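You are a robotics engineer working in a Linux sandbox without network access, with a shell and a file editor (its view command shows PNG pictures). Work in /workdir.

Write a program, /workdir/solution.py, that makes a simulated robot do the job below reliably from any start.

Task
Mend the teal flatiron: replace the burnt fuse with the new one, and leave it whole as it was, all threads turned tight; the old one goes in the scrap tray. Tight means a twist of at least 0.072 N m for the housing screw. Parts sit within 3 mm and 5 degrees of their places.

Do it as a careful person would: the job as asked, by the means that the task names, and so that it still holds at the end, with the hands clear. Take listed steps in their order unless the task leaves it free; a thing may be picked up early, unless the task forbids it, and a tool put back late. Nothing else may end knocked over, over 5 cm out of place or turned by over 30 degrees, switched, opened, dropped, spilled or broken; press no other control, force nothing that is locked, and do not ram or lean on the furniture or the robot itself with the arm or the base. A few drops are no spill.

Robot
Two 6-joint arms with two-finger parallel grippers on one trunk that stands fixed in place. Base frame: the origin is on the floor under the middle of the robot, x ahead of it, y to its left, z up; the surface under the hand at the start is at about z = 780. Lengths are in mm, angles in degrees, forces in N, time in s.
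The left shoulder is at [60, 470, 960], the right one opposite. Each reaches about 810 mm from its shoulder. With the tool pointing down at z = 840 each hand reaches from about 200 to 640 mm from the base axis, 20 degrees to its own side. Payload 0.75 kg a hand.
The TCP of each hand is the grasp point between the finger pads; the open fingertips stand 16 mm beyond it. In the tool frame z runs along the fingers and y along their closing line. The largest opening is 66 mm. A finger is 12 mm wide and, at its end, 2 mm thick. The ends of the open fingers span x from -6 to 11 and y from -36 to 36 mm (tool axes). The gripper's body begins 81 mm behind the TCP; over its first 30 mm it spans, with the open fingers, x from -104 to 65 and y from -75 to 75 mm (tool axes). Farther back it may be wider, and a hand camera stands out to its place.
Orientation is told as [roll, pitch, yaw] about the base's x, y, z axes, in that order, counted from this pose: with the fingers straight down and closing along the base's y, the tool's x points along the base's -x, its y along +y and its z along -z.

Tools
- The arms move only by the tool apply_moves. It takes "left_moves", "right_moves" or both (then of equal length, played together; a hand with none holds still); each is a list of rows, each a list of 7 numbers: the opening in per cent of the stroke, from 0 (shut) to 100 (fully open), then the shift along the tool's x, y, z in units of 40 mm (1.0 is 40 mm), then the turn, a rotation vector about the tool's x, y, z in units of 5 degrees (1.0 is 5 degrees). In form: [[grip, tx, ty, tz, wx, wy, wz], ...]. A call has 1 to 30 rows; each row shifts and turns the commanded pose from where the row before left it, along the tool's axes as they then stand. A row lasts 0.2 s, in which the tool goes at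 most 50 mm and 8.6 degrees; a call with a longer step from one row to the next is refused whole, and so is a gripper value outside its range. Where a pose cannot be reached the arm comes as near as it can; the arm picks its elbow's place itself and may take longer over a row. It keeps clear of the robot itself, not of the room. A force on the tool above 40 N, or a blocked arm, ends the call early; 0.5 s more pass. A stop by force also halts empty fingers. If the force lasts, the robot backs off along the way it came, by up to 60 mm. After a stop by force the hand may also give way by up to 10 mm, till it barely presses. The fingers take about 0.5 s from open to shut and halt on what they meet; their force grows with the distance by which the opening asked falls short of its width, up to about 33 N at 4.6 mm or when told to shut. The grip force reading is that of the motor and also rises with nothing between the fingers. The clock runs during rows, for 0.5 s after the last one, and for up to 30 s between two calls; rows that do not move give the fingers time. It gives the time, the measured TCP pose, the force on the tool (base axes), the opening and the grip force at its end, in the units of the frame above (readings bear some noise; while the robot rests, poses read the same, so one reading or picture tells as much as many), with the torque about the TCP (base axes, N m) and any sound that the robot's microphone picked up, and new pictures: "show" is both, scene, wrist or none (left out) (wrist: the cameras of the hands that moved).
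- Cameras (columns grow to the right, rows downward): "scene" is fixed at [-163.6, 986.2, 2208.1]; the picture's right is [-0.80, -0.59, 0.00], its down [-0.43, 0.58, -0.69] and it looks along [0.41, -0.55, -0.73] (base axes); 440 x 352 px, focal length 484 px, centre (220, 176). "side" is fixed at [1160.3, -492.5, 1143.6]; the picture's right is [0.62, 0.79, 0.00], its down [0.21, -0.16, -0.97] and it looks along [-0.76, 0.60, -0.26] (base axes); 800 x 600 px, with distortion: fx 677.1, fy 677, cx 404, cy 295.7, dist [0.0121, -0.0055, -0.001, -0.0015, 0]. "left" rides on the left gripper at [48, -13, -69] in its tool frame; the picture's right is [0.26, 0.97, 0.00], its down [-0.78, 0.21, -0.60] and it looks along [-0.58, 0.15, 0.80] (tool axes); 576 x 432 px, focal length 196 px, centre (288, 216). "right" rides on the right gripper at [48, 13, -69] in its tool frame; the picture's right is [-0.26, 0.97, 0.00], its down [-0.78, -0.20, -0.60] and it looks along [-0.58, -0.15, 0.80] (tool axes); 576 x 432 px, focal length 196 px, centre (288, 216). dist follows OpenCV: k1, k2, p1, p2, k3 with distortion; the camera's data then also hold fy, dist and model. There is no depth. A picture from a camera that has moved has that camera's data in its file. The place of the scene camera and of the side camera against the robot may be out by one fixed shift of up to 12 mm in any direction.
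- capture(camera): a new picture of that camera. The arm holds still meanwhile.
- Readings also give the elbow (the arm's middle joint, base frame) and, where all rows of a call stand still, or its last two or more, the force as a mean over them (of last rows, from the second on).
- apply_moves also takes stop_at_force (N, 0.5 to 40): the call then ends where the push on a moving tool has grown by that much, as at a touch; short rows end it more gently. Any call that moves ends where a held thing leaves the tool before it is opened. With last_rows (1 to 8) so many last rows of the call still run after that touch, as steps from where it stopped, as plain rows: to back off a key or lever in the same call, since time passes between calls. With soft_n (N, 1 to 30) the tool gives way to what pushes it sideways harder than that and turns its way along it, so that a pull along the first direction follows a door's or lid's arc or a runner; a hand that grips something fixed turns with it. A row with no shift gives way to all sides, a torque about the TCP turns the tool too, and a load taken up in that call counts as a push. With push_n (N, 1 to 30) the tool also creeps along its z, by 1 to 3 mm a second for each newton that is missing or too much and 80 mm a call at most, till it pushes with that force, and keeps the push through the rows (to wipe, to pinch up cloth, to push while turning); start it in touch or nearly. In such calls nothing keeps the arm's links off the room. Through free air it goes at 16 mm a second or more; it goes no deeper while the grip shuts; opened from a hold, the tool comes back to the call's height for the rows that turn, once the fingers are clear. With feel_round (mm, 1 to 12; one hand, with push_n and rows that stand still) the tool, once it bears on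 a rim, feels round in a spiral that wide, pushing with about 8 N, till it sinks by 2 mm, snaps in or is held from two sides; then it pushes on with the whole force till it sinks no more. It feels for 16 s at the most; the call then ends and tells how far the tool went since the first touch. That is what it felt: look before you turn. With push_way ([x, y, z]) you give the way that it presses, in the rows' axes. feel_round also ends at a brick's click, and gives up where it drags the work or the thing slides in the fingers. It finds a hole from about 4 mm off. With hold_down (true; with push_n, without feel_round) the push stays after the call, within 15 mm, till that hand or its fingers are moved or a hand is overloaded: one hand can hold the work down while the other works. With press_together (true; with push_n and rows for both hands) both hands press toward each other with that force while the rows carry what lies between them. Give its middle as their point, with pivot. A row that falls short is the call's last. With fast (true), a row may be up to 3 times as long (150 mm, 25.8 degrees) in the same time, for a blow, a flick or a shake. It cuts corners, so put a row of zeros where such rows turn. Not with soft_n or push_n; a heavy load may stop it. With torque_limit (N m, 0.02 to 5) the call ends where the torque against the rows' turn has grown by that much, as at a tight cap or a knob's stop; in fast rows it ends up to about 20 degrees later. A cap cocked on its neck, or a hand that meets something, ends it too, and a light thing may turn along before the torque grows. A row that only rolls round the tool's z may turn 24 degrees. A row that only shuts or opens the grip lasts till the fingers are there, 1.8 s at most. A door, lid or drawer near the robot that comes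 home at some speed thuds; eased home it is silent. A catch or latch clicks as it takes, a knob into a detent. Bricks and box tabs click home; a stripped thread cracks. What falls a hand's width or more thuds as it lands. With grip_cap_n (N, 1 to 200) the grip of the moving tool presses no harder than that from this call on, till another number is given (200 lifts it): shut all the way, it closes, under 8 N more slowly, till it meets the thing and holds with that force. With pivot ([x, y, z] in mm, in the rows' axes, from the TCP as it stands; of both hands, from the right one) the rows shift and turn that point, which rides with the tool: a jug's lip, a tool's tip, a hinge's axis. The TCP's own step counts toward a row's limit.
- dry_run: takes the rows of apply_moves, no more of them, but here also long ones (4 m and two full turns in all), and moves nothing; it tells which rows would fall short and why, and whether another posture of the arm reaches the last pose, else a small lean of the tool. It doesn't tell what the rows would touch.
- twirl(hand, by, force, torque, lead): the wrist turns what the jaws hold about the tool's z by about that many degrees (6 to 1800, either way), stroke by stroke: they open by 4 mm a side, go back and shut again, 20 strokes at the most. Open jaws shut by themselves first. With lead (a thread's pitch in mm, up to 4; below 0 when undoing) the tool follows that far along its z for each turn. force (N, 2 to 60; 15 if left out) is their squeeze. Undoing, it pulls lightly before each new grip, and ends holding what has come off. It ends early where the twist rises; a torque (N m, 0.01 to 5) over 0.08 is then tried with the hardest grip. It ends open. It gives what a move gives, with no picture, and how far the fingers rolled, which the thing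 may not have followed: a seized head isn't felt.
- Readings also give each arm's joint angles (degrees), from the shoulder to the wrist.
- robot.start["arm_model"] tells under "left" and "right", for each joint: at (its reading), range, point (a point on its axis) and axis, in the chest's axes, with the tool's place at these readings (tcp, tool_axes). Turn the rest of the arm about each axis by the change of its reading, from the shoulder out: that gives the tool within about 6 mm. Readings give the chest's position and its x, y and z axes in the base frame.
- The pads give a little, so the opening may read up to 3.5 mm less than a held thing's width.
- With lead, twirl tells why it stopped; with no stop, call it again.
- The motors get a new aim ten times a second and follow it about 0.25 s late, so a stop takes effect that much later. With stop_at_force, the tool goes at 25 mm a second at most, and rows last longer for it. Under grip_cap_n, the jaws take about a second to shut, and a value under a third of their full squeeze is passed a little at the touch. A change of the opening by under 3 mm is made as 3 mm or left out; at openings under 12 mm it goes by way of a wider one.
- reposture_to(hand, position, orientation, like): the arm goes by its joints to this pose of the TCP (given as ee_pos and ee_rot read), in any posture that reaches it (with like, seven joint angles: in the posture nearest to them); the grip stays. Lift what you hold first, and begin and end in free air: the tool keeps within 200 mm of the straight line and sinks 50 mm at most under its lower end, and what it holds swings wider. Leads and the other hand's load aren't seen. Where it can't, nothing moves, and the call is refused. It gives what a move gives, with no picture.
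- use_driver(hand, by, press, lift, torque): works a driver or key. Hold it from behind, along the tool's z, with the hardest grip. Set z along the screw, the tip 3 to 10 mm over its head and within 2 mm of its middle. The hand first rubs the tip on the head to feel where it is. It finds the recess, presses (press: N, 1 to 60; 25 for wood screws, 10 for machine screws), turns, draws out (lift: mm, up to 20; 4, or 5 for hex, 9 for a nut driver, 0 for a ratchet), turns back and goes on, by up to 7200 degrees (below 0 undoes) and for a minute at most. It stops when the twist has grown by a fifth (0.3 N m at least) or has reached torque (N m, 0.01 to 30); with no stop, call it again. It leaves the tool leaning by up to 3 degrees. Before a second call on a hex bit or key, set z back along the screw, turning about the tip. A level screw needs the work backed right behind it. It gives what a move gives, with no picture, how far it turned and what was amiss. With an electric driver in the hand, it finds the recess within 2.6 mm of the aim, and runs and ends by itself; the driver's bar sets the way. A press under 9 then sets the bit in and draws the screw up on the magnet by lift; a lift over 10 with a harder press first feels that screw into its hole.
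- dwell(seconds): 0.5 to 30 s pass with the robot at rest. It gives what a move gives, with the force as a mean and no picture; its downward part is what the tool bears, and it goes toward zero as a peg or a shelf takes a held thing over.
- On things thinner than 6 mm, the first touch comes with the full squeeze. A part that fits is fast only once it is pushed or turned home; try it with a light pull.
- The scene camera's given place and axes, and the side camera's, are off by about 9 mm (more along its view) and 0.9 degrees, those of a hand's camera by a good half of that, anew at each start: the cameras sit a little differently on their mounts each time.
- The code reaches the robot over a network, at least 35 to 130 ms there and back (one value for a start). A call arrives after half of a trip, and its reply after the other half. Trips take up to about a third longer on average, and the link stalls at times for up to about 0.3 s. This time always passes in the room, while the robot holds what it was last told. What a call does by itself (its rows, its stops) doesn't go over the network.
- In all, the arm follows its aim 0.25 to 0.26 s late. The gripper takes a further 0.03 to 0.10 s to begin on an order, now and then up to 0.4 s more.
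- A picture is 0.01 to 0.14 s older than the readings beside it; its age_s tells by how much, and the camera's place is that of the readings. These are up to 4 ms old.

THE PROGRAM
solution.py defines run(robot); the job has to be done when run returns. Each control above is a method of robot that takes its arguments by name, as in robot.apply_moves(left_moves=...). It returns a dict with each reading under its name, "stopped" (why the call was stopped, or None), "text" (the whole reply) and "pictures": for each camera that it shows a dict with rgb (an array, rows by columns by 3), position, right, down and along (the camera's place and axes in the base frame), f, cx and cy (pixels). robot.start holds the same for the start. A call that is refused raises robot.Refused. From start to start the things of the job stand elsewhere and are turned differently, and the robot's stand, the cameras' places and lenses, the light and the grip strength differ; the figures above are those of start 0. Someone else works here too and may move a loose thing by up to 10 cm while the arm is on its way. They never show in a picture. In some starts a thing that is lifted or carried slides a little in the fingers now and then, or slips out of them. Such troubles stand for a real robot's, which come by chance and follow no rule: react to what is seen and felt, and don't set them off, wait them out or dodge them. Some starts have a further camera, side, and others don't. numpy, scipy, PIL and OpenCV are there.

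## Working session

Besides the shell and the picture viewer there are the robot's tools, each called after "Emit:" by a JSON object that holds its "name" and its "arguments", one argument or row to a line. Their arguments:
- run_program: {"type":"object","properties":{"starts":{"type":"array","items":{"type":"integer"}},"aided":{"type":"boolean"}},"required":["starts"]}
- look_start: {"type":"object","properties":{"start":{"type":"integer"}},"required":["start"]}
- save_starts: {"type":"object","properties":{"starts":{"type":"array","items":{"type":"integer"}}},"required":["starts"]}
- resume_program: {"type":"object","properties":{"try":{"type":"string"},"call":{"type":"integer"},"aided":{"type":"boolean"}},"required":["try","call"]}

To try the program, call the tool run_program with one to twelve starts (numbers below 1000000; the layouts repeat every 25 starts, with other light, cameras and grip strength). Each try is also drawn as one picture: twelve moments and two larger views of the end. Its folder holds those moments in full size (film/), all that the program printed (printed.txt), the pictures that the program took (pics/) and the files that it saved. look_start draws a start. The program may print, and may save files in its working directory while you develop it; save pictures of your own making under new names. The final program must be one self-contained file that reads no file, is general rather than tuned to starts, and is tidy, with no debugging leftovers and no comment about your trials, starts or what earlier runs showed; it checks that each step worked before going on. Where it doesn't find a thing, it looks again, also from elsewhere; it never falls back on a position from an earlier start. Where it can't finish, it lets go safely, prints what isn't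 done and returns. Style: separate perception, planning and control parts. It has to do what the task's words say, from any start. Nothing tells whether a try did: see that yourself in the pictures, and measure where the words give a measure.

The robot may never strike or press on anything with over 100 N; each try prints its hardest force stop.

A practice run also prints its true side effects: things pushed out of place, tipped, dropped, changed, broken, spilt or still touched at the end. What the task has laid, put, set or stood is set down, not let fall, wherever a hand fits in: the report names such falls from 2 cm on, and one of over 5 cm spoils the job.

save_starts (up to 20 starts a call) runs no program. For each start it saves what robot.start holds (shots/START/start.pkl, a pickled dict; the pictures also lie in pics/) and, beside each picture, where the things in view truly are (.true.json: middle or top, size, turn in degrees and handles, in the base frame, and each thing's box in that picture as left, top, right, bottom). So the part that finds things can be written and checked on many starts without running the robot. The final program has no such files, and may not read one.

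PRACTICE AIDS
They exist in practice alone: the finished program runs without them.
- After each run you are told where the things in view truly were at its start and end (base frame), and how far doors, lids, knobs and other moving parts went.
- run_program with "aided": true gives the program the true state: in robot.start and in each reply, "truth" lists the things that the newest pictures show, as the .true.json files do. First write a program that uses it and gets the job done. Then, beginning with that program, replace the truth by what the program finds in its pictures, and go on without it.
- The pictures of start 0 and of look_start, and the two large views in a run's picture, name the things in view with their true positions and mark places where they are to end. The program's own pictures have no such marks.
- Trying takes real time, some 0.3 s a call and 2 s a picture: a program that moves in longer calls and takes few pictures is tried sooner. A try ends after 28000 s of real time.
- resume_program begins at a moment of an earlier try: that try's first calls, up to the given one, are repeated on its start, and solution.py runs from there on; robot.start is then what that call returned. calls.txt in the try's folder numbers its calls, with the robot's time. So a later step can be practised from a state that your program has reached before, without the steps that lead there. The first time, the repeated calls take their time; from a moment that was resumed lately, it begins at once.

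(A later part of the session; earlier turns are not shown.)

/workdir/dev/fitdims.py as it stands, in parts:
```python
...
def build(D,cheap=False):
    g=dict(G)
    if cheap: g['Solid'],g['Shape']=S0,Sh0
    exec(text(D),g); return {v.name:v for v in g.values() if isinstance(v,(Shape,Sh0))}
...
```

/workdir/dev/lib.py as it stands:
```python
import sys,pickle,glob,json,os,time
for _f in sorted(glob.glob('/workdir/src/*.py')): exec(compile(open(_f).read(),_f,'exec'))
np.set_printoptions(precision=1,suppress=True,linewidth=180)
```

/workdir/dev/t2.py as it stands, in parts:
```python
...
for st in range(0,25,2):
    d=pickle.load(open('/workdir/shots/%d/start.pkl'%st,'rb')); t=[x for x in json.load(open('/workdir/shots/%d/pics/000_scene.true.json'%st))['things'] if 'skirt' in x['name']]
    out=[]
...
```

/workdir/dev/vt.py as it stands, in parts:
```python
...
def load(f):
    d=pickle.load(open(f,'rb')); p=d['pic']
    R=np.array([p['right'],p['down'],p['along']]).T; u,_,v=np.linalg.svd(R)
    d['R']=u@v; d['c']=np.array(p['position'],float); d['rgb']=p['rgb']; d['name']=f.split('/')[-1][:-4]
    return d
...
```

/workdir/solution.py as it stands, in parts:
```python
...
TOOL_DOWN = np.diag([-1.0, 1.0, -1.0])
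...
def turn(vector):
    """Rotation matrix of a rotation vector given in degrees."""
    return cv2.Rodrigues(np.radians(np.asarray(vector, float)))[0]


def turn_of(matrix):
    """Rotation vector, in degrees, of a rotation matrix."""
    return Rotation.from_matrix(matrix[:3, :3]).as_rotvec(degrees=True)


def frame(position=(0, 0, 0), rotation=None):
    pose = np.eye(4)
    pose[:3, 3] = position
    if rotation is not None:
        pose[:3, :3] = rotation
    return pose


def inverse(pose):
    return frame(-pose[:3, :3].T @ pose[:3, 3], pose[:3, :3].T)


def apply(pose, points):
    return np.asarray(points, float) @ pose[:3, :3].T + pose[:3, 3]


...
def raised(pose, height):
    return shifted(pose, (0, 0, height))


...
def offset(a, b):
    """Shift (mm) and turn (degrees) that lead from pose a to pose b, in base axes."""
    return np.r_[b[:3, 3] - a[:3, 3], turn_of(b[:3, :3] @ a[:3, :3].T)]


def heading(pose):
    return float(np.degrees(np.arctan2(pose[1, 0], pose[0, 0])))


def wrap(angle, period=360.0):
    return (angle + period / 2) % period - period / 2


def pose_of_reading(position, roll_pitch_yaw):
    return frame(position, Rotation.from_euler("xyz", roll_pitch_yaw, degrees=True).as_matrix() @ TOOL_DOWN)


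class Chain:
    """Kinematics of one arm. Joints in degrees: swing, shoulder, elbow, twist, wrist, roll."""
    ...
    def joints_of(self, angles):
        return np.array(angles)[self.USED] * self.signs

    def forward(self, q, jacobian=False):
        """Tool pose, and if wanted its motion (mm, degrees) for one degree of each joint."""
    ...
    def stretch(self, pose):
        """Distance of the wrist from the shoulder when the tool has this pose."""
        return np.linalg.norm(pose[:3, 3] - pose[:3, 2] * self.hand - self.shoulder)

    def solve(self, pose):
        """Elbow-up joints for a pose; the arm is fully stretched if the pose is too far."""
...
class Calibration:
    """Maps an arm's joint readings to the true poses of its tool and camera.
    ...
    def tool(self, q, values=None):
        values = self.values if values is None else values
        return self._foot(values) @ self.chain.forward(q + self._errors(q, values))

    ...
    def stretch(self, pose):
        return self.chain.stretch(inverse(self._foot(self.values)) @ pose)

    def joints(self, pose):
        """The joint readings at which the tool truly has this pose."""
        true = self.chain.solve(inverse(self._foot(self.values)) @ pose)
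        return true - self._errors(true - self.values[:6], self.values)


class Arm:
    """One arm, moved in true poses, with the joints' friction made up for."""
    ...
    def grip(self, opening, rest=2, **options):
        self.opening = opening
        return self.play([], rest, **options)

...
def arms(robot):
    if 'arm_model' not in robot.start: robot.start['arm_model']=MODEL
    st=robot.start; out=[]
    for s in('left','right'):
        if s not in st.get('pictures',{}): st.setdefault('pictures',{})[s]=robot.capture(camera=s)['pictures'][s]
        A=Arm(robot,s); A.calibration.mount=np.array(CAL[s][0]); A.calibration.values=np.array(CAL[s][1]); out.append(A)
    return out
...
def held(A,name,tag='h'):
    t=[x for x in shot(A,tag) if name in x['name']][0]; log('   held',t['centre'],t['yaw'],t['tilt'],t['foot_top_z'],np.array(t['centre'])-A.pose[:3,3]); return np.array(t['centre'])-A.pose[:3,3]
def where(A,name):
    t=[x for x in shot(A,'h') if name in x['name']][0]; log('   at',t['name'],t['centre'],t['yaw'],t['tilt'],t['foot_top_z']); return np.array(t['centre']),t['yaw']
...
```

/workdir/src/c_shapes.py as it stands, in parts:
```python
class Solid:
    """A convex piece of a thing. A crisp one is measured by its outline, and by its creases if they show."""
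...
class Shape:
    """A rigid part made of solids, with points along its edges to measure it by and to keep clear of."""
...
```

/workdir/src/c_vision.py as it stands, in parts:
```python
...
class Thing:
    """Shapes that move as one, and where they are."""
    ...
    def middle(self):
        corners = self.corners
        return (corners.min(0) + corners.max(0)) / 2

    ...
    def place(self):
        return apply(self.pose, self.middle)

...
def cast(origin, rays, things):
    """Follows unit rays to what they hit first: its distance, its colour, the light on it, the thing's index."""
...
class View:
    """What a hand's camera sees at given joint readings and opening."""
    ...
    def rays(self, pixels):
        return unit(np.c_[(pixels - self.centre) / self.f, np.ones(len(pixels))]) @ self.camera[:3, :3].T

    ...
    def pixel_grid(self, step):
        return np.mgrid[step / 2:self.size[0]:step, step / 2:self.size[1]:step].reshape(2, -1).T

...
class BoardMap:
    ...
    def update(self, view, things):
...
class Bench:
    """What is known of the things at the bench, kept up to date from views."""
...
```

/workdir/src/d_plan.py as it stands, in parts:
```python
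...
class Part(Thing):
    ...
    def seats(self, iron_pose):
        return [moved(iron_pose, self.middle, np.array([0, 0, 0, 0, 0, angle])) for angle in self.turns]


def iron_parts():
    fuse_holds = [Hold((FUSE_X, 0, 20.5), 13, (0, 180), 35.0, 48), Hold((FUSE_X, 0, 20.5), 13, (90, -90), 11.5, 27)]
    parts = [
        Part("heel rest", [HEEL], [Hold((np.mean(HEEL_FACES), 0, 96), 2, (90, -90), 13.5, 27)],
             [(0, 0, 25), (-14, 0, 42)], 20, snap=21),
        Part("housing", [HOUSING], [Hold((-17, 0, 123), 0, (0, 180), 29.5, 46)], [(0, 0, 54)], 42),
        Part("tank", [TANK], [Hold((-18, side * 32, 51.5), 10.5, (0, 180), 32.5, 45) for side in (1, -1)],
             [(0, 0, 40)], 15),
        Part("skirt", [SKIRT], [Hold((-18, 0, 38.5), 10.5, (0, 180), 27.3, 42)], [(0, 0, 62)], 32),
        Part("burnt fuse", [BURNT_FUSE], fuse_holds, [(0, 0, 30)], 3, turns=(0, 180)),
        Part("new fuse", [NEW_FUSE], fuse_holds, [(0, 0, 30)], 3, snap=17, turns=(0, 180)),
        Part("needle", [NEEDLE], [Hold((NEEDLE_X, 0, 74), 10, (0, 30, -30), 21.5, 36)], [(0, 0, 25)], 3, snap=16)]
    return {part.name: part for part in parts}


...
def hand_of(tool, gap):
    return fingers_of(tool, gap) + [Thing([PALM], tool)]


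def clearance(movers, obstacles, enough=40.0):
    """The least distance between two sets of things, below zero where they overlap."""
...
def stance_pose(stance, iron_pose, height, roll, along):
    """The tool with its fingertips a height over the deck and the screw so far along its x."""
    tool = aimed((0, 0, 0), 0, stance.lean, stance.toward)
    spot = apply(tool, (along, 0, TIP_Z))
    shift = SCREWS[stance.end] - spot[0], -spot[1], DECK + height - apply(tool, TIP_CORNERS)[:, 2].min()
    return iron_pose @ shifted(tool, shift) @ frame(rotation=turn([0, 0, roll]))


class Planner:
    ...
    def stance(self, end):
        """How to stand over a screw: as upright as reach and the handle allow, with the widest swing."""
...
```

```bash
cd /workdir; python3 - <<'E'
import json,pickle
d=json.load(open('shots/5/pics/000_scene.true.json'))
for t in d['things']: print({k:v for k,v in t.items() if k!='box'})
s=pickle.load(open('shots/5/start.pkl','rb'))
print(s.keys()); print(s['text'][:1500]); print({k:(v if k!='rgb' else v.shape) for k,v in s['pictures']['left'].items()})
E
head -5 runs/053_start5/calls.txt | cut -c1-300; cat dev/x2.py | head -80
```

```text
{'name': 'black skirt', 'centre': [355.0, 133.0, 818.0], 'size': [249.0, 122.0, 35.0], 'yaw': 90.0, 'tilt': 0, 'foot_top_z': [800.0, 836.0]}
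{'name': 'teal housing', 'centre': [354.0, 132.0, 874.0], 'size': [247.0, 119.0, 105.0], 'yaw': 90.0, 'tilt': 0, 'foot_top_z': [821.0, 927.0]}
{'name': 'new fuse', 'centre': [461.0, -13.0, 800.0], 'size': [12.0, 36.0, 13.0], 'yaw': -53.0, 'tilt': 0, 'foot_top_z': [794.0, 807.0]}
{'name': 'housing screw', 'centre': [355.0, 214.0, 850.0], 'size': [9.0, 9.0, 15.0], 'yaw': 90.0, 'tilt': 0, 'foot_top_z': [843.0, 858.0]}
{'name': 'red steam needle', 'centre': [355.0, 187.0, 841.0], 'size': [22.0, 22.0, 66.0], 'yaw': 90.0, 'tilt': 0, 'foot_top_z': [808.0, 875.0]}
{'name': 'white heel rest', 'centre': [355.0, 16.0, 856.0], 'size': [47.0, 90.0, 85.0], 'yaw': 90.0, 'tilt': 0, 'foot_top_z': [813.0, 898.0]}
{'name': 'scrap', 'top': [415.0, -190.0, 797.0], 'size': [94.0, 74.0], 'yaw': -90.0}
{'name': 'cross screwdriver', 'centre': [300.0, -150.0, 808.0], 'size': [204.0, 34.0, 31.0], 'yaw': -90.0, 'tilt': 1, 'foot_top_z': [792.0, 823.0], 'handles': [[300.0, -93.0, 807.0]]}
{'name': 'scrap tray', 'centre': [415.0, -190.0, 804.0], 'size': [100.0, 80.0, 22.0], 'yaw': -90.0, 'tilt': 0, 'foot_top_z': [793.0, 816.0]}
{'name': 'grey soleplate', 'centre': [355.0, 118.0, 822.0], 'size': [253.0, 106.0, 58.0], 'yaw': 90.0, 'tilt': 0, 'foot_top_z': [792.0, 851.0]}
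{'name': 'iron job board', 'centre': [415.0, 120.0, 791.0], 'size': [780.0, 320.0, 20.0], 'yaw': -90.0, 'tilt': 0, 'foot_top_z': [780.0, 803.0]}
dict_keys(['stopped', 'text', 'time_s', 'left_ee_pos', 'left_ee_rot', 'left_force', 'left_ft_torque', 'left_finger_gap', 'left_finger_force', 'left_joint angles', 'left_elbow', 'right_ee_pos', 'right_ee_rot', 'right_force', 'right_ft_torque', 'right_finger_gap', 'right_finger_force', 'right_joint angles', 'right_elbow', 'chest position', 'chest axes', 'pictures', 'arm_model'])
time_s: 0.0
left_ee_pos: [296.4, 193.9, 1089.6]
left_ee_rot: [0.4, 0.4, 0.0]
left_force: [0.0, 0.2, 0.5]
left_ft_torque: [-0.01, 0.02, -0.01]
left_finger_gap: 66.1
left_finger_force: 0.1
left_joint angles: [49.4, 1.4, 0.0, 82.7, 0.0, 96.5, 49.3]
left_elbow: [104.1, 419.0, 1258.0]
right_ee_pos: [336.0, -111.2, 1048.7]
right_ee_rot: [-0.6, 0.5, 0.1]
right_force: [0.3, -0.5, 0.2]
right_ft_torque: [-0.04, -0.03, 0.04]
right_finger_gap: 66.1
right_finger_force: 0.0
right_joint angles: [52.4, 19.5, 0.0, 65.6, 0.0, 95.7, 52.3]
right_elbow: [154.9, -346.1, 1223.0]
chest position: [0.2, 0.0, 960.0]
chest axes: [[1.0, 0.0, 0.0], [0.0, 1.0, 0.0], [0.0, 0.0, 1.0]]
{'position': array([ 248.6,  180.9, 1159.8]), 'right': array([-0.2552,  0.9669,  0.0089]), 'down': array([0.7792, 0.2003, 0.5939]), 'along': array([ 0.5724,  0.1584, -0.8045]), 'f': 196.0, 'cx': 288.0, 'cy': 216.0, 'age_s': 0.133, 'rgb': (432, 576, 3)}
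1 0.8 s reposture_to
2 1.6 s reposture_to
3 4.2 s apply_moves
4 7.0 s apply_moves
5 8.2 s apply_moves

import pickle, builtins
np.set_printoptions(precision=1,suppress=True,linewidth=200)
_logf=open('log.txt','w')
def log(*a): builtins.print(*a,file=_logf,flush=True)
MOVES=[]
_play=Arm.play
def _logged(self,commands,rest=1,**o):
    q0,c0=self.q.copy(),self.command.copy(); r=_play(self,commands,rest,**o)
    MOVES.append((self.side,q0,c0,[c.copy() for c in commands],self.q.copy(),self.command.copy(),self.force.copy(),r)); pickle.dump(MOVES,open('moves.pkl','wb'))
    return r
Arm.play=_logged
def P(p,rpy=(0,0,0)): return pose_of_reading(p,rpy)
def rep(A,tag,T=None):
    o=A.reply
    log(tag,'t',o['time_s'],A.pose[:3,3],'' if T is None else offset(T,A.pose),'F',A.force,'T',o[A.side+'_ft_torque'],'gap',A.gap,o[A.side+'_finger_force'],(o['stopped'] or '')[:70],[l for l in o['text'].split('\n') if not l.startswith(('left','right','chest','time_s','stopped'))] or '')
def go(A,T,tag='go',settle=False,**k):
    assert A.calibration.stretch(T)<604.5,(tag,A.calibration.stretch(T))
    A.line(T,**k); rep(A,tag,T)
    if settle: n=len(MOVES); A.settle(T); rep(A,tag+' settled %d'%(len(MOVES)-n),T)
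def shot(A,name,cam=None):
    cam=cam or A.side
    o=A.robot.capture(camera=cam)
    d={'pic':o['pictures'][cam],'truth':o.get('truth'),'reading':{k:v for k,v in A.reply.items() if k!='pictures'},'q':A.q.copy(),'side':cam,'cam':A.calibration.camera(A.q),'tool':A.pose,'gap':A.gap}
    pickle.dump(d,open(name+'.pkl','wb')); cv2.imwrite(name+'.png',d['pic']['rgb'][...,::-1])
    return o.get('truth')
def tr(truth,*names):
    for t in truth or []:
        if any(n in t['name'] for n in names): log('   truth',t['name'],t.get('centre'),t['size'],t['yaw'],t.get('tilt'),t.get('foot_top_z'))
def arms(robot):
    if 'arm_model' not in robot.start: robot.start['arm_model']=MODEL
    st=robot.start; out=[]
    for s in('left','right'):
        if s not in st.get('pictures',{}): st.setdefault('pictures',{})[s]=robot.capture(camera=s)['pictures'][s]
        A=Arm(robot,s); A.calibration.mount=np.array(CAL[s][0]); A.calibration.values=np.array(CAL[s][1]); out.append(A)
    return out
def down(A,T,tag='down',f=7,step=3):
    r=A.line(T,step=step,stop_at_force=f); rep(A,tag,T)
def TP(tip,yaw=0,tilt=0,toward=0,reach=16):
    """tool pose with the fingertip at tip, top leaning toward azimuth"""
    a=np.radians(toward); Rm=turn(np.array([-np.sin(a),np.cos(a),0])*tilt)@turn([0,0,yaw])@TOOL_DOWN
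    return frame(np.array(tip,float)-Rm[:,2]*reach,Rm)
def roll(T,a): return T@frame((0,0,0),turn([0,0,a]))
def tw(A,**k):
    o=A.robot.twirl(hand=A.side,**k); A.take(o); rep(A,'twirl %s'%k)
def rows(A,r,**k):
    A.take(A.robot.apply_moves(**{A.side+'_moves':r},**k)); return A.reply
def scr(A,y):
    t=A.robot.capture(camera=A.side).get('truth') or []
    return [(x['centre'],x['yaw'],x['tilt'],x['foot_top_z']) for x in t if x['name']=='housing screw' and abs(x['centre'][1]-y)<30]
def look_pose(A,target,az,el,dist,spin=0,above=22):
    """tool pose whose camera sees target `above` degrees over the picture's middle, from azimuth/elevation"""
    a,e=np.radians([az,el]); d=np.array([np.cos(a)*np.cos(e),np.sin(a)*np.cos(e),np.sin(e)])
    z=-d; x=unit(np.cross(z,UP)) if el<89.9 else np.array([-np.sin(a),np.cos(a),0]); y=np.cross(z,x)
    C=frame(np.array(target)+d*dist,np.c_[x,y,z]@turn([0,0,spin])@turn([-above,0,0]))
    return C@inverse(A.calibration.camera_in_tool())
def views(A,target,name,specs,floor=880):
    n=0
    for sp in specs:
        T=look_pose(A,target,*sp); q=A.calibration.joints(T)
        low=min(apply(T,[[0,-36,16],[0,36,16],[-104,-30,-60],[-104,30,-60],[20,75,-58],[20,-75,-58],[55,0,-60]])[:,2])
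        if A.calibration.stretch(T)>595 or low<floor or abs(q[3])>100 or abs(q[5])>170 or q[4]>120 or q[4]<12: log('skip',sp); continue
        pose=A.chain.forward(q); ang=Rotation.from_matrix(pose[:3,:3]@TOOL_DOWN).as_euler('xyz',degrees=True)
        N=int(np.abs(q-A.command).max()/7)+2; c0=A.command.copy(); path=[]
        for i in range(N):
            s=(i+1)/N; path.append(A.chain.solve(raised(A.chain.forward(c0+(q-c0)*s),0*np.sin(np.pi*s))))
        A.play(path); shot(A,'%s%02d'%(name,n)); n+=1
def creep(A,T,step=1.5,limit=6,tag='creep',n=40):
    """closed-loop descent to T"""
    for k in range(n):
        z=A.pose[2,3]
        if z<T[2,3]+.5 or A.force[2]>limit: break
        G=T.copy(); G[2,3]=max(z-step,T[2,3]); A.nudge(G,gain=.8); rep(A,'  '+tag,T)
def push(A,limit,step=1.5,n=12):
    for k in range(n):
        if A.force[2]>limit: break
        A.shift([0,0,-step]); rep(A,'  push')
def held(A,name,tag='h'):
    t=[x for x in shot(A,tag) if name in x['name']][0]; log('   held',t['centre'],t['yaw'],t['tilt'],t['foot_top_z'],np.array(t['centre'])-A.pose[:3,3]); return np.array(t['centre'])-A.pose[:3,3]
def where(A,name):
```

View /workdir/start0/pics/000_side.png

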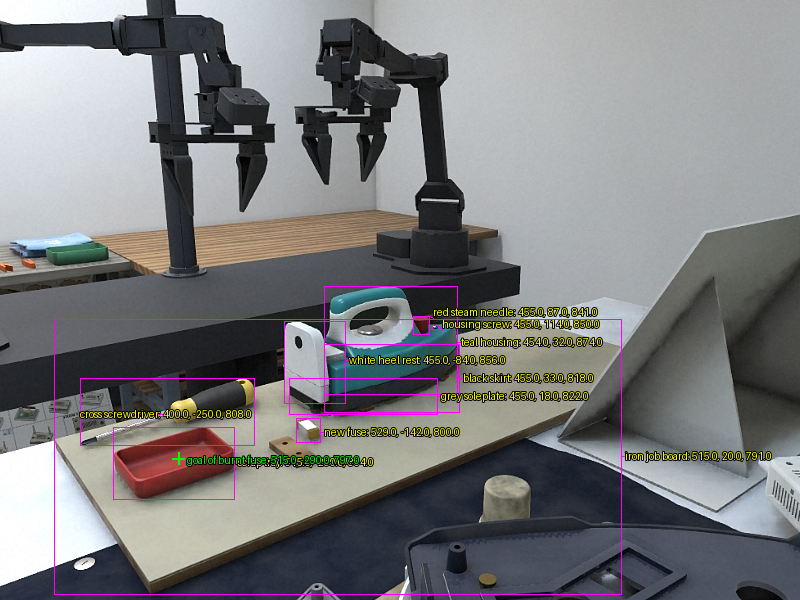

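```bash
cd /workdir; mkdir -p bak; cp -r src bak/00
cat > dev/build.sh <<'E'
#!/bin/bash
# build.sh [extra dev files...]: solution.py = src/*.py + extras
cd /workdir; cat src/*.py "$@" > solution.py; python3 -m py_compile solution.py && wc -l solution.py
E
chmod +x dev/build.sh
cat > dev/trace.py <<'E'


# ---- development trace (not part of the final program) ----
import pickle, builtins, time, traceback, os, copy
np.set_printoptions(precision=1, suppress=True, linewidth=220)
_logf = open('log.txt', 'w'); _D = [0]; _J = [None]; _N = [0]; _CALLS = [0]; _T = [0.0]
def log(*a): builtins.print('%6.1f %4d' % (_T[0], _CALLS[0]), ' ' * _D[0] + ' '.join(str(x) for x in a), file=_logf, flush=True)
def _p(pose):
    return '%s y%.1f t%.1f' % (pose[:3, 3], heading(pose), np.degrees(np.arccos(min(abs(pose[2, 2]), 1))))
def _s(a):
    if isinstance(a, Arm): return a.side
    if isinstance(a, Part): return a.name
    if isinstance(a, Thing): return 'iron' if SOLEPLATE in a.shapes else 'tray' if TRAY in a.shapes else 'thing'
    if isinstance(a, Grip): return 'grip(%s lean %s w %s hd %.0f)' % (a.arm.side, a.lean, a.hold.width, heading(a.pose))
    if isinstance(a, Move): return 'move(%s -> %s)' % (_s(a.grip), _p(a.pose))
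    if isinstance(a, Stance): return 'stance(%s %s lean %s to %s sw %s)' % (a.arm.side, *a[1:])
    if isinstance(a, View): return 'v%d' % getattr(a, 'n', -1)
    if isinstance(a, np.ndarray) and a.shape == (4, 4): return _p(a)
    if isinstance(a, (list, tuple)): return '[' + ','.join(_s(x) for x in a[:4]) + ('..' if len(a) > 4 else '') + ']'
    if isinstance(a, (float, np.floating)): return '%.2f' % a
    return str(a)
def _wrap(cls, name, after=None, before=True):
    f = getattr(cls, name, None)
    if f is None: return
    def g(self, *a, **k):
        if before: log('>' + name, *map(_s, a))
        _D[0] += 1; t = time.process_time()
        try: r = f(self, *a, **k)
        finally: _D[0] -= 1
        if after:
            x = after(self, a, r); t = time.process_time() - t
            log('<' + name, x, '(cpu %.1f)' % t if t > 1.5 else '')
        return r
    setattr(cls, name, g)
def _arm(A, T=None):
    o = A.reply
    return '%s %s F%s tz %.3f gap %.1f' % (A.pose[:3, 3], '' if T is None else 'e%s' % offset(T, A.pose), A.force, np.dot(o[A.side + '_ft_torque'], A.pose[:3, 2]), A.gap)
_take = Arm.take
def _take2(self, reply):
    _take(self, reply); _T[0] = reply['time_s']
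    x = [l for l in reply['text'].splitlines() if 'heard' in l]
    if x or reply['stopped']: log('!!', x, (reply['stopped'] or '')[:160], 'F', self.force)
Arm.take = _take2
_CENTRES = {'skirt': (0, 0, 26), 'tank': (-15, 0, 42.5), 'housing': (-1, 0, 82), 'heel rest': (-117, 0, 64), 'soleplate': (-15, 0, 30), 'new fuse': (-72, 0, 19.5), 'burnt fuse': (-72, 0, 19.5)}
class _Counted:
    def __init__(self, robot): self._r = robot; self.start = robot.start; self.Refused = robot.Refused; self.last = None
    def __getattr__(self, n):
        f = getattr(self._r, n)
        def g(*a, **k):
            _CALLS[0] += 1; r = f(*a, **k); self.last = r; return r
        return g
_view = Arm.view
VIEWS = []
def _shapes(thing): return [next((n for n, v in globals().items() if v is s), None) or next('HEADS.' + e for e, v in HEADS.items() if v is s) for s in thing.shapes]
def _view2(self):
    v = _view(self); v.n = _N[0]; _N[0] += 1
    truth = self.robot.last.get('truth') or []; J = _J[0]
    d = dict(side=self.side, q=self.q.copy(), gap=self.gap, values=self.calibration.values.copy(), mount=self.calibration.mount, gains=self.gains.copy(), truth=truth,
             pic={k: x for k, x in self.picture.items() if k != 'rgb'}, iron=(_shapes(J.iron), J.iron.pose.copy()), board=J.bench.board.pose.copy(),
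             loose=[(getattr(t, 'name', 'tray'), _shapes(t), t.pose.copy()) for t in J.bench.loose], held=J.held and J.held.name, t=_T[0], call=_CALLS[0])
    VIEWS.append(d); pickle.dump((self.robot.start['arm_model'], VIEWS), open('views.pkl', 'wb'))
    if _SAVE_PICS: cv2.imwrite('v%03d.png' % v.n, self.picture['rgb'][..., ::-1])
    out = []
    for t in truth:
        key = next((k for k in ('soleplate', 'screw', 'needle') if k in t['name'] and 'driver' not in t['name']), None) or next((p.name for p in J.bench.loose if hasattr(p, 'name') and p.name in t['name']), None)
        if key and 'centre' in t and _LAST.get((key, round(t['centre'][1] / 60))) != (t['centre'], t.get('yaw'), t.get('tilt')):
            _LAST[key, round(t['centre'][1] / 60)] = (t['centre'], t.get('yaw'), t.get('tilt')); out.append('%s %s y%s t%s' % (key, [round(x) for x in t['centre']], t.get('yaw'), t.get('tilt')))
    log('VIEW', v.n, self.side, '| '.join(out))
    return v
_LAST = {}; _SAVE_PICS = False
Arm.view = _view2
_Sighting = Bench.sighting
def _sighting(self, thing, views, spread, pose=None, **o):
    s = _Sighting(self, thing, views, spread, pose, **o); ref = thing.pose if pose is None else pose
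    if not _QUIET[0]: log('sight', _s(thing), 'q%.2f n%d' % (s.quality, s.count), 'd', np.r_[apply(s.pose, thing.middle) - apply(ref, thing.middle), offset(ref, s.pose)[3:]], 'sd', s.doubt)
    return s
Bench.sighting = _sighting; _QUIET = [0]
_seek = Bench.seek
def _seek2(self, thing, *a, **k):
    _QUIET[0] += 1
    try: r = _seek(self, thing, *a, **k)
    finally: _QUIET[0] -= 1
    log('seek', _s(thing), r, *( (thing.place, 'y%.1f' % heading(thing.pose)) if r else ())); return r
Bench.seek = _seek2
for _n in 'search pick set_down release insert stand_over wrench spin lost close_on bring'.split(): _wrap(Job, _n)
_wrap(Job, 'travel', lambda s, a, r: _s(a[0]) + ' ' + _arm(a[0], a[1]), False)
_wrap(Job, 'locate', lambda s, a, r: '%s %s %s' % (_s(a[0]), a[0].place, _p(a[0].pose)), False)
_wrap(Job, 'calibrate', lambda s, a, r: '%s %s iron %s board %s' % (a[0].side, a[0].calibration.values, _p(s.iron.pose), _p(s.bench.board.pose)))
_wrap(Job, 'ready', lambda s, a, r: _arm(a[0].arm, stance_pose(a[0], s.iron.pose, *a[1:4])), False)
for _n in ('parking', 'carry', 'stance'): _wrap(Planner, _n, lambda s, a, r: _s(r), False)
_wrap(Arm, 'settle', lambda s, a, r: _arm(s, a[0]), False)
_wrap(Arm, 'sink', lambda s, a, r: _s(r) + ' ' + _arm(s, a[0]), False)
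for _n in ('grip', 'press', 'strokes', 'shift'): _wrap(Arm, _n, lambda s, a, r: _s(a) + ' ' + _arm(s), False)
for _c in (Mishap, Stuck):
    def _init(self, *a): Exception.__init__(self, *a); log('**', type(self).__name__, *a)
    _c.__init__ = _init
_steps = Job.steps
class _Done(BaseException): pass
def _steps2(self):
    def one(name, f):
        def g():
            if _UNTIL and _UNTIL in name: raise _Done()
            log('==', name, 'wall %.0f' % (time.time() - _W)); return f()
        return name, g
    return [one(*s) for s in _steps(self)]
Job.steps = _steps2; _UNTIL = None
def run(robot):
    global _W
    _W = time.time()
    job = _J[0] = Job(_Counted(robot))
    try: job.run()
    except _Done: pass
    except Exception: log(traceback.format_exc()); print(traceback.format_exc()[-500:])
    log('== end wall %.0f' % (time.time() - _W))
E
cat > dev/mock.py <<'E'
"""kinematic mock: python3 dev/mock.py START [until] -> mock/START/log.txt"""
import sys,os,pickle,json,glob
os.environ['OMP_NUM_THREADS']='1'; os.environ['OPENBLAS_NUM_THREADS']='1'
N=int(sys.argv[1]); os.makedirs('/workdir/mock/%d'%N,exist_ok=True); os.chdir('/workdir/mock/%d'%N)
for _f in sorted(glob.glob('/workdir/src/*.py'))+['/workdir/dev/trace.py']: exec(compile(open(_f).read(),_f,'exec'))
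cv2.setNumThreads(1)
rng=np.random.default_rng(N)
EVENTS=[a for a in sys.argv[2:] if ':' in a]
_UNTIL=next((a for a in sys.argv[2:] if ':' not in a),None)
class MArm: pass
class Mock:
    class Refused(Exception): pass
    def __init__(s):
        st=pickle.load(open('/workdir/shots/%d/start.pkl'%(N%25),'rb')); s.t=0
        T={}
        for c in ('scene','left','right','side'):
            f='/workdir/shots/%d/pics/000_%s.true.json'%(N%25,c)
            if os.path.exists(f):
                for t in json.load(open(f))['things']: T.setdefault(t['name'],t)
        X,Y,_=T['black skirt']['centre']; s.iron=frame((X,Y,792),turn([0,0,90])); s.home=s.iron.copy()
        s.parts=iron_parts(); s.seated={k:k!='new fuse' for k in s.parts}
        def lay(th,t): return frame((t['centre'][0],t['centre'][1],792),turn([0,0,t['yaw']]))@frame(-np.r_[th.middle[:2],th.foot])
        f=s.parts['new fuse']; f.pose=lay(f,T['new fuse'])
        s.tray=Thing([TRAY],np.eye(4)); s.tray.pose=lay(s.tray,T['scrap tray'])
        s.extra=[Thing([Shape(Solid((40,40,44),box((-100,0),16,(0,31))),Solid(STEEL,box((0,100),3,(5,11))))],np.eye(4)),Thing([Shape(Solid(BROWN,box((-30,30),18,(0,8))))],np.eye(4))]
        s.extra[0].pose=lay(s.extra[0],T.get('cross screwdriver',{'centre':(X-55,Y-280),'yaw':-90})); s.extra[1].pose=lay(s.extra[1],{'centre':(X+130,Y-198),'yaw':90})
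        s.table=Thing([Shape(Solid((40,45,65),box((-900,900),(-600,400),(-30,-12))))],s.home)
        s.out={'rear':0.0,'nose':0.0}; s.held=None; s.arms={}; s.sounds=[]; s.needle_in=True; s.worst={}
        for side in('left','right'):
            a=MArm(); a.side=side; a.chain=Chain(st['arm_model'][side],np.array([0,0,960.]))
            a.q=a.chain.joints_of(st[side+'_joint angles']); a.cmd=a.chain.forward(a.q); p=a.pic=st['pictures'][side]
            cam=frame(p['position'],Rotation.from_matrix(np.array([p['right'],p['down'],p['along']]).T).as_matrix())
            a.cal=Calibration(a.chain,inverse(pose_of_reading(st[side+'_ee_pos'],st[side+'_ee_rot']))@cam); a.cal.values=rng.normal(size=21)*Calibration.SPREAD*.7
            a.gap=a.opening=66.; a.fz=0; a.on=None; a.free=a.q.copy(); s.arms[side]=a
        s.start=dict(st); s.start.update(s.reply())
    def reply(s,stopped=None):
        r={'stopped':stopped,'time_s':round(s.t,1),'text':''.join('heard: %s\n'%x for x in s.sounds)}; s.sounds=[]
        for k,a in s.arms.items():
            p=a.chain.forward(a.q); j=np.zeros(7); j[Chain.USED]=a.q*a.chain.signs
            r.update({k+'_ee_pos':p[:3,3].round(1).tolist(),k+'_ee_rot':Rotation.from_matrix(p[:3,:3]@TOOL_DOWN).as_euler('xyz',degrees=True).round(1).tolist(),k+'_joint angles':j.round(1).tolist(),
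                k+'_force':(rng.normal(size=3)*.6+(0,0,a.fz)).round(1).tolist(),k+'_ft_torque':[0,0,0],k+'_finger_gap':round(a.gap,1),k+'_finger_force':0.})
        return r
    def body(s):
        return Thing([SOLEPLATE]+[p.shapes[0] for k,p in s.parts.items() if s.seated[k] and (k!='needle' or s.seated['housing'])],s.iron)
    def things(s):
        h=s.parts['housing']; top=s.iron if s.seated['housing'] else h.pose
        return [s.body(),s.tray,*s.extra]+[p for k,p in s.parts.items() if not s.seated[k]]+([] if s.seated['housing'] else [Thing([NEEDLE],top)])+[Thing([HEADS[e]],raised(top,np.clip(o/360*.8,0,5))) for e,o in s.out.items()]
    def capture(s,camera):
        a=s.arms[camera]; v=View(a.pic,a.cal,a.q,a.gap); px=v.pixel_grid(1)
        tray=Thing([Shape(Solid(RED,box((-46,46),36,(0,4))),*[Solid(RED,box((k*46,k*48.8),36,(0,20.6))) for k in(1,-1)],*[Solid(RED,box((-46,46),(k*36,k*38.6),(0,20.6))) for k in(1,-1)])],s.tray.pose)
        d,c,l,o=cast(v.eye,v.rays(px),[t if t is not s.tray else tray for t in s.things()]+v.fingers+[Thing([BOARD],s.home),s.table]); c=c*l[:,None]; c[o<0]=170
        im=cv2.GaussianBlur(c.reshape(576,432,3).transpose(1,0,2).astype(np.float32),(0,0),.6)*(1.05,1,.93)+rng.normal(size=(432,576,3))*2
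        s.t+=.1; truth=[{'name':'soleplate','centre':apply(s.iron,(0,0,0)).round(1).tolist(),'yaw':round(heading(s.iron),1),'tilt':0}]+[{'name':k,'centre':p.place.round(1).tolist(),'yaw':round(heading(p.pose),1),'tilt':0} for k,p in s.parts.items() if not s.seated[k]]
        return {'pictures':{camera:dict(a.pic,rgb=im.clip(0,255).astype(np.uint8))},'truth':truth}
    def support(s,part,pose):
        """height of the part's origin at which it bears, and the seat if it is that"""
        for seat in part.seats(s.iron):
            d=np.linalg.norm((apply(pose,part.middle)-apply(seat,part.middle))[:2]); yaw=abs(offset(pose,seat)[5])
            if d<5 and yaw<20 or d<14 and part.size>50 and yaw<20:
                ok=(d<1.2 and yaw<(4 if part.size<50 else 1.2)) or s.inside
                s.inside=ok and pose[2,3]<seat[2,3]+part.mouth-.2
                return (seat[2,3],seat) if ok else (seat[2,3]+part.mouth,None)
        s.inside=False
        return 792-part.foot+(TRAY_FLOOR if np.linalg.norm((apply(pose,part.middle)-s.tray.place)[:2])<45 else 0),None
    def step(s,a):
        if a.chain.stretch(a.cmd)>a.chain.upper+a.chain.fore-.2: log('MOCK unreachable command',a.chain.stretch(a.cmd))
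        c=a.chain.solve(a.cmd); c[5]=a.q[5]+wrap(c[5]-a.q[5]); neg=Arm.LEADS[1].copy(); neg[1]+=Arm.SHOULDER_LOAD*np.hypot(*(a.cmd[:2,3]-a.chain.shoulder[:2]))/500
        if (c<a.chain.low).any() or (c>a.chain.high).any(): log('MOCK joint limit',c)
        n=rng.normal(size=6)*Arm.JUMP*.5; before=a.cal.tool(a.q)
        a.free=np.where(c-a.free>Arm.LEADS[0],c-Arm.LEADS[0]+abs(n),np.where(c-a.free<neg,c-neg-abs(n),a.free)); tool=a.cal.tool(a.free); depth=0
        tip=apply(inverse(s.iron)@tool,TIP_CORNERS); mid=tip.mean(0)
        if s.held and s.held[0] is a:
            _,part,g=s.held; pose=tool@g; z,seat=s.support(part,pose); depth=z-pose[2,3]
        elif s.seated['housing']:
            if any(np.hypot(mid[0]-x,mid[1])<12 for x in SCREWS.values()): depth=DECK-tip[:,2].min()
            if np.hypot(mid[0]-NEEDLE_X,mid[1])<6 and a.gap<15: depth=NEEDLE.high[2]+2*(not s.needle_in)-tip[:,2].min()
        a.fz=1.6*max(depth,0); a.q=a.cal.joints(raised(tool,depth)) if depth>0 else a.free.copy(); tool=a.cal.tool(a.q)
        if s.held and s.held[0] is a: part.pose=tool@g
        if a.on in s.out: s.out[a.on]=np.clip(s.out[a.on]-turn_of(before[:3,:3].T@tool[:3,:3])[2]*.88,-13,6.2*360)
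        if a.opening>a.gap:
            a.on=None; a.gap=a.opening
            if s.held and s.held[0] is a:
                s.held=None; z,seat=s.support(part,part.pose); log('MOCK release',part.name,'fall %.1f'%(part.pose[2,3]-z),'seated' if seat is not None else '')
                if seat is not None: s.seated[part.name]=True
                else: part.pose=frame(np.r_[part.place[:2],z+part.foot],turn([0,0,heading(part.pose)]))@frame(-np.r_[part.middle[:2],part.foot])
        elif a.opening<a.gap and a.on is None:
            a.gap=a.opening
            for e,x in SCREWS.items():
                if s.seated['housing'] and np.hypot(mid[0]-x,mid[1])<4 and tip[:,2].min()<DECK+3+s.out[e]/450 and a.opening<7.5: a.on=e; a.gap=7.5
            for k,p in s.parts.items():
                pose=s.iron if s.seated[k] else p.pose
                for h in p.holds:
                    d=apply(inverse(tool)@pose,h.touch)-(PAD_X,0,h.depth); across=abs((inverse(pose)@tool)[1,1])>.7
                    if a.on is None and np.linalg.norm(d)<5 and a.opening<h.width and (across==(h.headings[0]==0) or k=='needle'):
                        log('MOCK grasp',k,d); a.on=k; a.gap=h.width
                        if k=='needle': s.needle_in=False; s.sounds.append('pop'); continue
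                        if k=='housing' and min(s.out.values())<6.19*360: log('MOCK screws not free',s.out)
                        s.inside=s.seated[k]; s.seated[k]=False; p.pose=pose; s.held=a,p,inverse(tool)@pose@frame(rng.normal(size=3)*.3*(not s.inside))
        load=[s.held[1]] if s.held and s.held[0] is a and not s.inside else []
        obst=[t for t in s.things() if not(s.held and t is s.held[1]) and t is not s.tray and t.shapes[0] not in HEADS.values()]
        key=tuple((tool[:3,3]//8).tolist())
        if key not in s.worst:
            c=s.worst[key]=clearance(hand_of(tool,a.gap),obst,3); c2=clearance(load,[t for t in obst if t.shapes!=[NEEDLE]],3)
            if c<-2.5 or c2<-2.5 and a.fz==0: log('MOCK overlap hand %.1f load %.1f at'%(c,c2),tool[:3,3])
    def apply_moves(s,left_moves=None,right_moves=None,push_n=None,**k):
        a=s.arms['left' if left_moves else 'right']; rows=np.array(left_moves or right_moves); assert 1<=len(rows)<=30
        for r in rows:
            assert 0<=r[0]<=100.0001 and np.linalg.norm(r[1:4])*40<=50 and np.linalg.norm(r[4:])*5<=(24 if not r[1:6].any() else 8.6),r
            a.opening=r[0]*.66; a.cmd=a.cmd@frame(r[1:4]*40,turn(r[4:]*5)); s.step(a); s.t+=.2
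        if push_n and a.fz>0:
            if s.held and s.inside and s.held[1].snap and push_n>=s.held[1].snap: s.sounds.append('snap')
            if not s.held and not s.needle_in: s.needle_in=True; s.sounds.append('snap')
        s.t+=.6
        return s.reply()
    def reposture_to(s,hand,position,orientation,like):
        a=s.arms[hand]; a.cmd=pose_of_reading(position,orientation); s.step(a); s.t+=.8; return s.reply()
M=Mock(); _SAVE_PICS=True
run(M)
log('MOCK end',M.seated,M.out,'needle',M.needle_in,'old fuse from tray',M.parts['burnt fuse'].place-M.tray.place)
E
timeout 560 python3 dev/mock.py 5; cut -c1-200 mock/5/log.txt | tail -60
```

```text
Stopped: no room for the skirt
Not done: take the skirt off; put the burnt fuse in the scrap tray; fit the new fuse; put the skirt on; put the tank on; put the housing on; turn the nose screw tight; turn the rear screw tight; push the needle home; put the heel rest on
 820.5  474 <locate tank [372.1 433.4 808.7] [358.7 433.1 765.7] y-178.7 t0.1 
 820.5  474 == take the skirt off wall 92
 820.5  474 <parking None 
 823.6  475 <travel left [ 310.2  493.3 1080.3] e[ 0.2 -0.2  0.3 -0.1 -0.  -0. ] F[ 0.4  0.6 -0.2] tz 0.000 gap 45.0 
 828.8  476 <travel right [ 425.5 -104.4 1036.1] e[ 0.1  0.1  0.3  0.  -0.  -0.2] F[-0.2  0.1 -0.6] tz 0.000 gap 66.0 
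 828.8  477 VIEW 60 right 
 834.1  478 <travel right [ 310.1 -494.  1079.8] e[ 0.1 -0.5 -0.2 -0.1 -0.1 -0. ] F[-0.3  0.8  0.5] tz 0.000 gap 66.0 
 838.7  479 <travel left [ 420.4  145.3 1035.9] e[ 0.1 -0.1  0.1  0.  -0.   0. ] F[-0.  -0.4 -0.4] tz 0.000 gap 66.0 
 838.7  480 VIEW 61 left 
 842.6  481 <travel left [ 414.9  395.4 1035.5] e[-0.3  0.  -0.2  0.   0.1 -0.1] F[-0.2 -0.3  0.4] tz 0.000 gap 66.0 
 842.6  482 VIEW 62 left 
 842.6  482 ** Mishap no room for the skirt
 842.6  482 == take the skirt off wall 94
 842.6  482 <parking None 
 845.3  483 <travel left [ 309.6  493.5 1079.8] e[-0.4 -0.  -0.2  0.   0.1 -0. ] F[-0.4  0.2 -1.2] tz 0.000 gap 66.0 
 850.5  484 <travel right [ 425.1 -104.4 1035.8] e[-0.3  0.1 -0.   0.   0.1 -0. ] F[-0.6 -0.7 -0.8] tz 0.000 gap 66.0 
 850.5  485 VIEW 63 right 
 855.8  486 <travel right [ 309.4 -493.6 1079.4] e[-0.6 -0.1 -0.6 -0.   0.1  0.1] F[-0.4 -0.4 -0.2] tz 0.000 gap 66.0 
 860.4  487 <travel left [ 420.3  145.4 1035.8] e[0. 0. 0. 0. 0. 0.] F[ 0.9  0.2 -0.6] tz 0.000 gap 66.0 
 860.4  488 VIEW 64 left 
 864.3  489 <travel left [ 415.2  395.3 1035.6] e[ 0.  -0.1 -0.2 -0.  -0.  -0.1] F[ 0.4  0.1 -1.1] tz 0.000 gap 66.0 
 864.3  490 VIEW 65 left 
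 864.3  490 ** Mishap no room for the skirt
 864.3  490 == take the skirt off wall 96
 864.3  490 <parking None 
 867.0  491 <travel left [ 309.6  493.6 1079.7] e[-0.4  0.1 -0.3  0.   0.1 -0. ] F[-0.2  1.3  0.4] tz 0.000 gap 66.0 
 872.2  492 <travel right [ 425.4 -104.4 1035.4] e[ 0.   0.1 -0.4 -0.1  0.  -0. ] F[-0.2  0.7 -0.1] tz 0.000 gap 66.0 
 872.2  493 VIEW 66 right 
 877.5  494 <travel right [ 310.2 -494.  1079.9] e[ 0.2 -0.5 -0.1 -0.1 -0.1 -0. ] F[ 0.2 -0.6 -0.8] tz 0.000 gap 66.0 
 882.1  495 <travel left [ 420.4  145.5 1035.8] e[ 0.1  0.1 -0.   0.  -0.   0.1] F[0.7 0.2 0. ] tz 0.000 gap 66.0 
 882.1  496 VIEW 67 left 
 886.0  497 <travel left [ 415.1  395.1 1035.6] e[-0.1 -0.3 -0.2 -0.1 -0.  -0. ] F[-0.4 -1.4  0. ] tz 0.000 gap 66.0 
 886.0  498 VIEW 68 left 
 886.0  498 ** Mishap no room for the skirt
 886.0  498 == take the skirt off wall 98
 886.0  498 <parking None 
 888.7  499 <travel left [ 309.3  493.5 1079.9] e[-0.7  0.  -0.1  0.   0.2 -0.1] F[-0.1 -0.5  0.8] tz 0.000 gap 66.0 
 893.9  500 <travel right [ 425.2 -104.3 1035.6] e[-0.2  0.2 -0.2  0.   0.1 -0. ] F[-1.1 -0.3 -0.6] tz 0.000 gap 66.0 
 893.9  501 VIEW 69 right 
 899.2  502 <travel right [ 309.8 -493.8 1080. ] e[-0.2 -0.3  0.  -0.   0.  -0. ] F[-0.1  0.8  0.7] tz 0.000 gap 66.0 
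 903.8  503 <travel left [ 420.4  145.5 1035. ] e[ 0.1  0.1 -0.8  0.2  0.   0. ] F[ 0.8  1.7 -0. ] tz 0.000 gap 66.0 
 903.8  504 VIEW 70 left 
 907.7  505 <travel left [ 415.3  395.5 1035.5] e[ 0.1  0.1 -0.2 -0.  -0.   0. ] F[-0.  -0.6 -0.1] tz 0.000 gap 66.0 
 907.7  506 VIEW 71 left 
 907.7  506 ** Mishap no room for the skirt
 907.7  506 == take the skirt off wall 99
 907.7  506 <parking None 
 910.4  507 <travel left [ 309.2  493.5 1080. ] e[-0.8 -0.  -0.   0.   0.1  0.1] F[ 1.4  0.6 -0.1] tz 0.000 gap 66.0 
 915.6  508 <travel right [ 425.4 -104.5 1035.5] e[-0.   0.  -0.3 -0.1  0.  -0. ] F[-0.4  1.  -1.6] tz 0.000 gap 66.0 
 915.6  509 VIEW 72 right 
 920.9  510 <travel right [ 309.7 -493.6 1079.6] e[-0.3 -0.1 -0.4 -0.   0.   0. ] F[ 0.4 -0.1  0.1] tz 0.000 gap 66.0 
 925.5  511 <travel left [ 420.   145.4 1035.9] e[-0.3 -0.   0.1  0.1  0.1 -0. ] F[-0.5  0.5  0.4] tz 0.000 gap 66.0 
 925.5  512 VIEW 73 left 
 929.4  513 <travel left [ 415.   395.3 1036.3] e[-0.3 -0.1  0.5 -0.  -0.1 -0.1] F[ 0.5  1.  -0.4] tz 0.000 gap 66.0 
 929.4  514 VIEW 74 left 
 929.4  514 ** Mishap no room for the skirt
 929.4  514 ** Stuck no room for the skirt
 932.1  515 <travel left [ 309.6  493.6 1079.7] e[-0.4  0.1 -0.3  0.   0.1 -0.1] F[ 0.4  0.1 -0.7] tz 0.000 gap 66.0 
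 932.1  515 == end wall 101
 932.1  515 MOCK end {'heel rest': False, 'housing': False, 'tank': False, 'skirt': True, 'burnt fuse': True, 'new fuse': False, 'needle': True} {'rear': np.float64(2232.0), 'nose': np.float64(2232.0)
```

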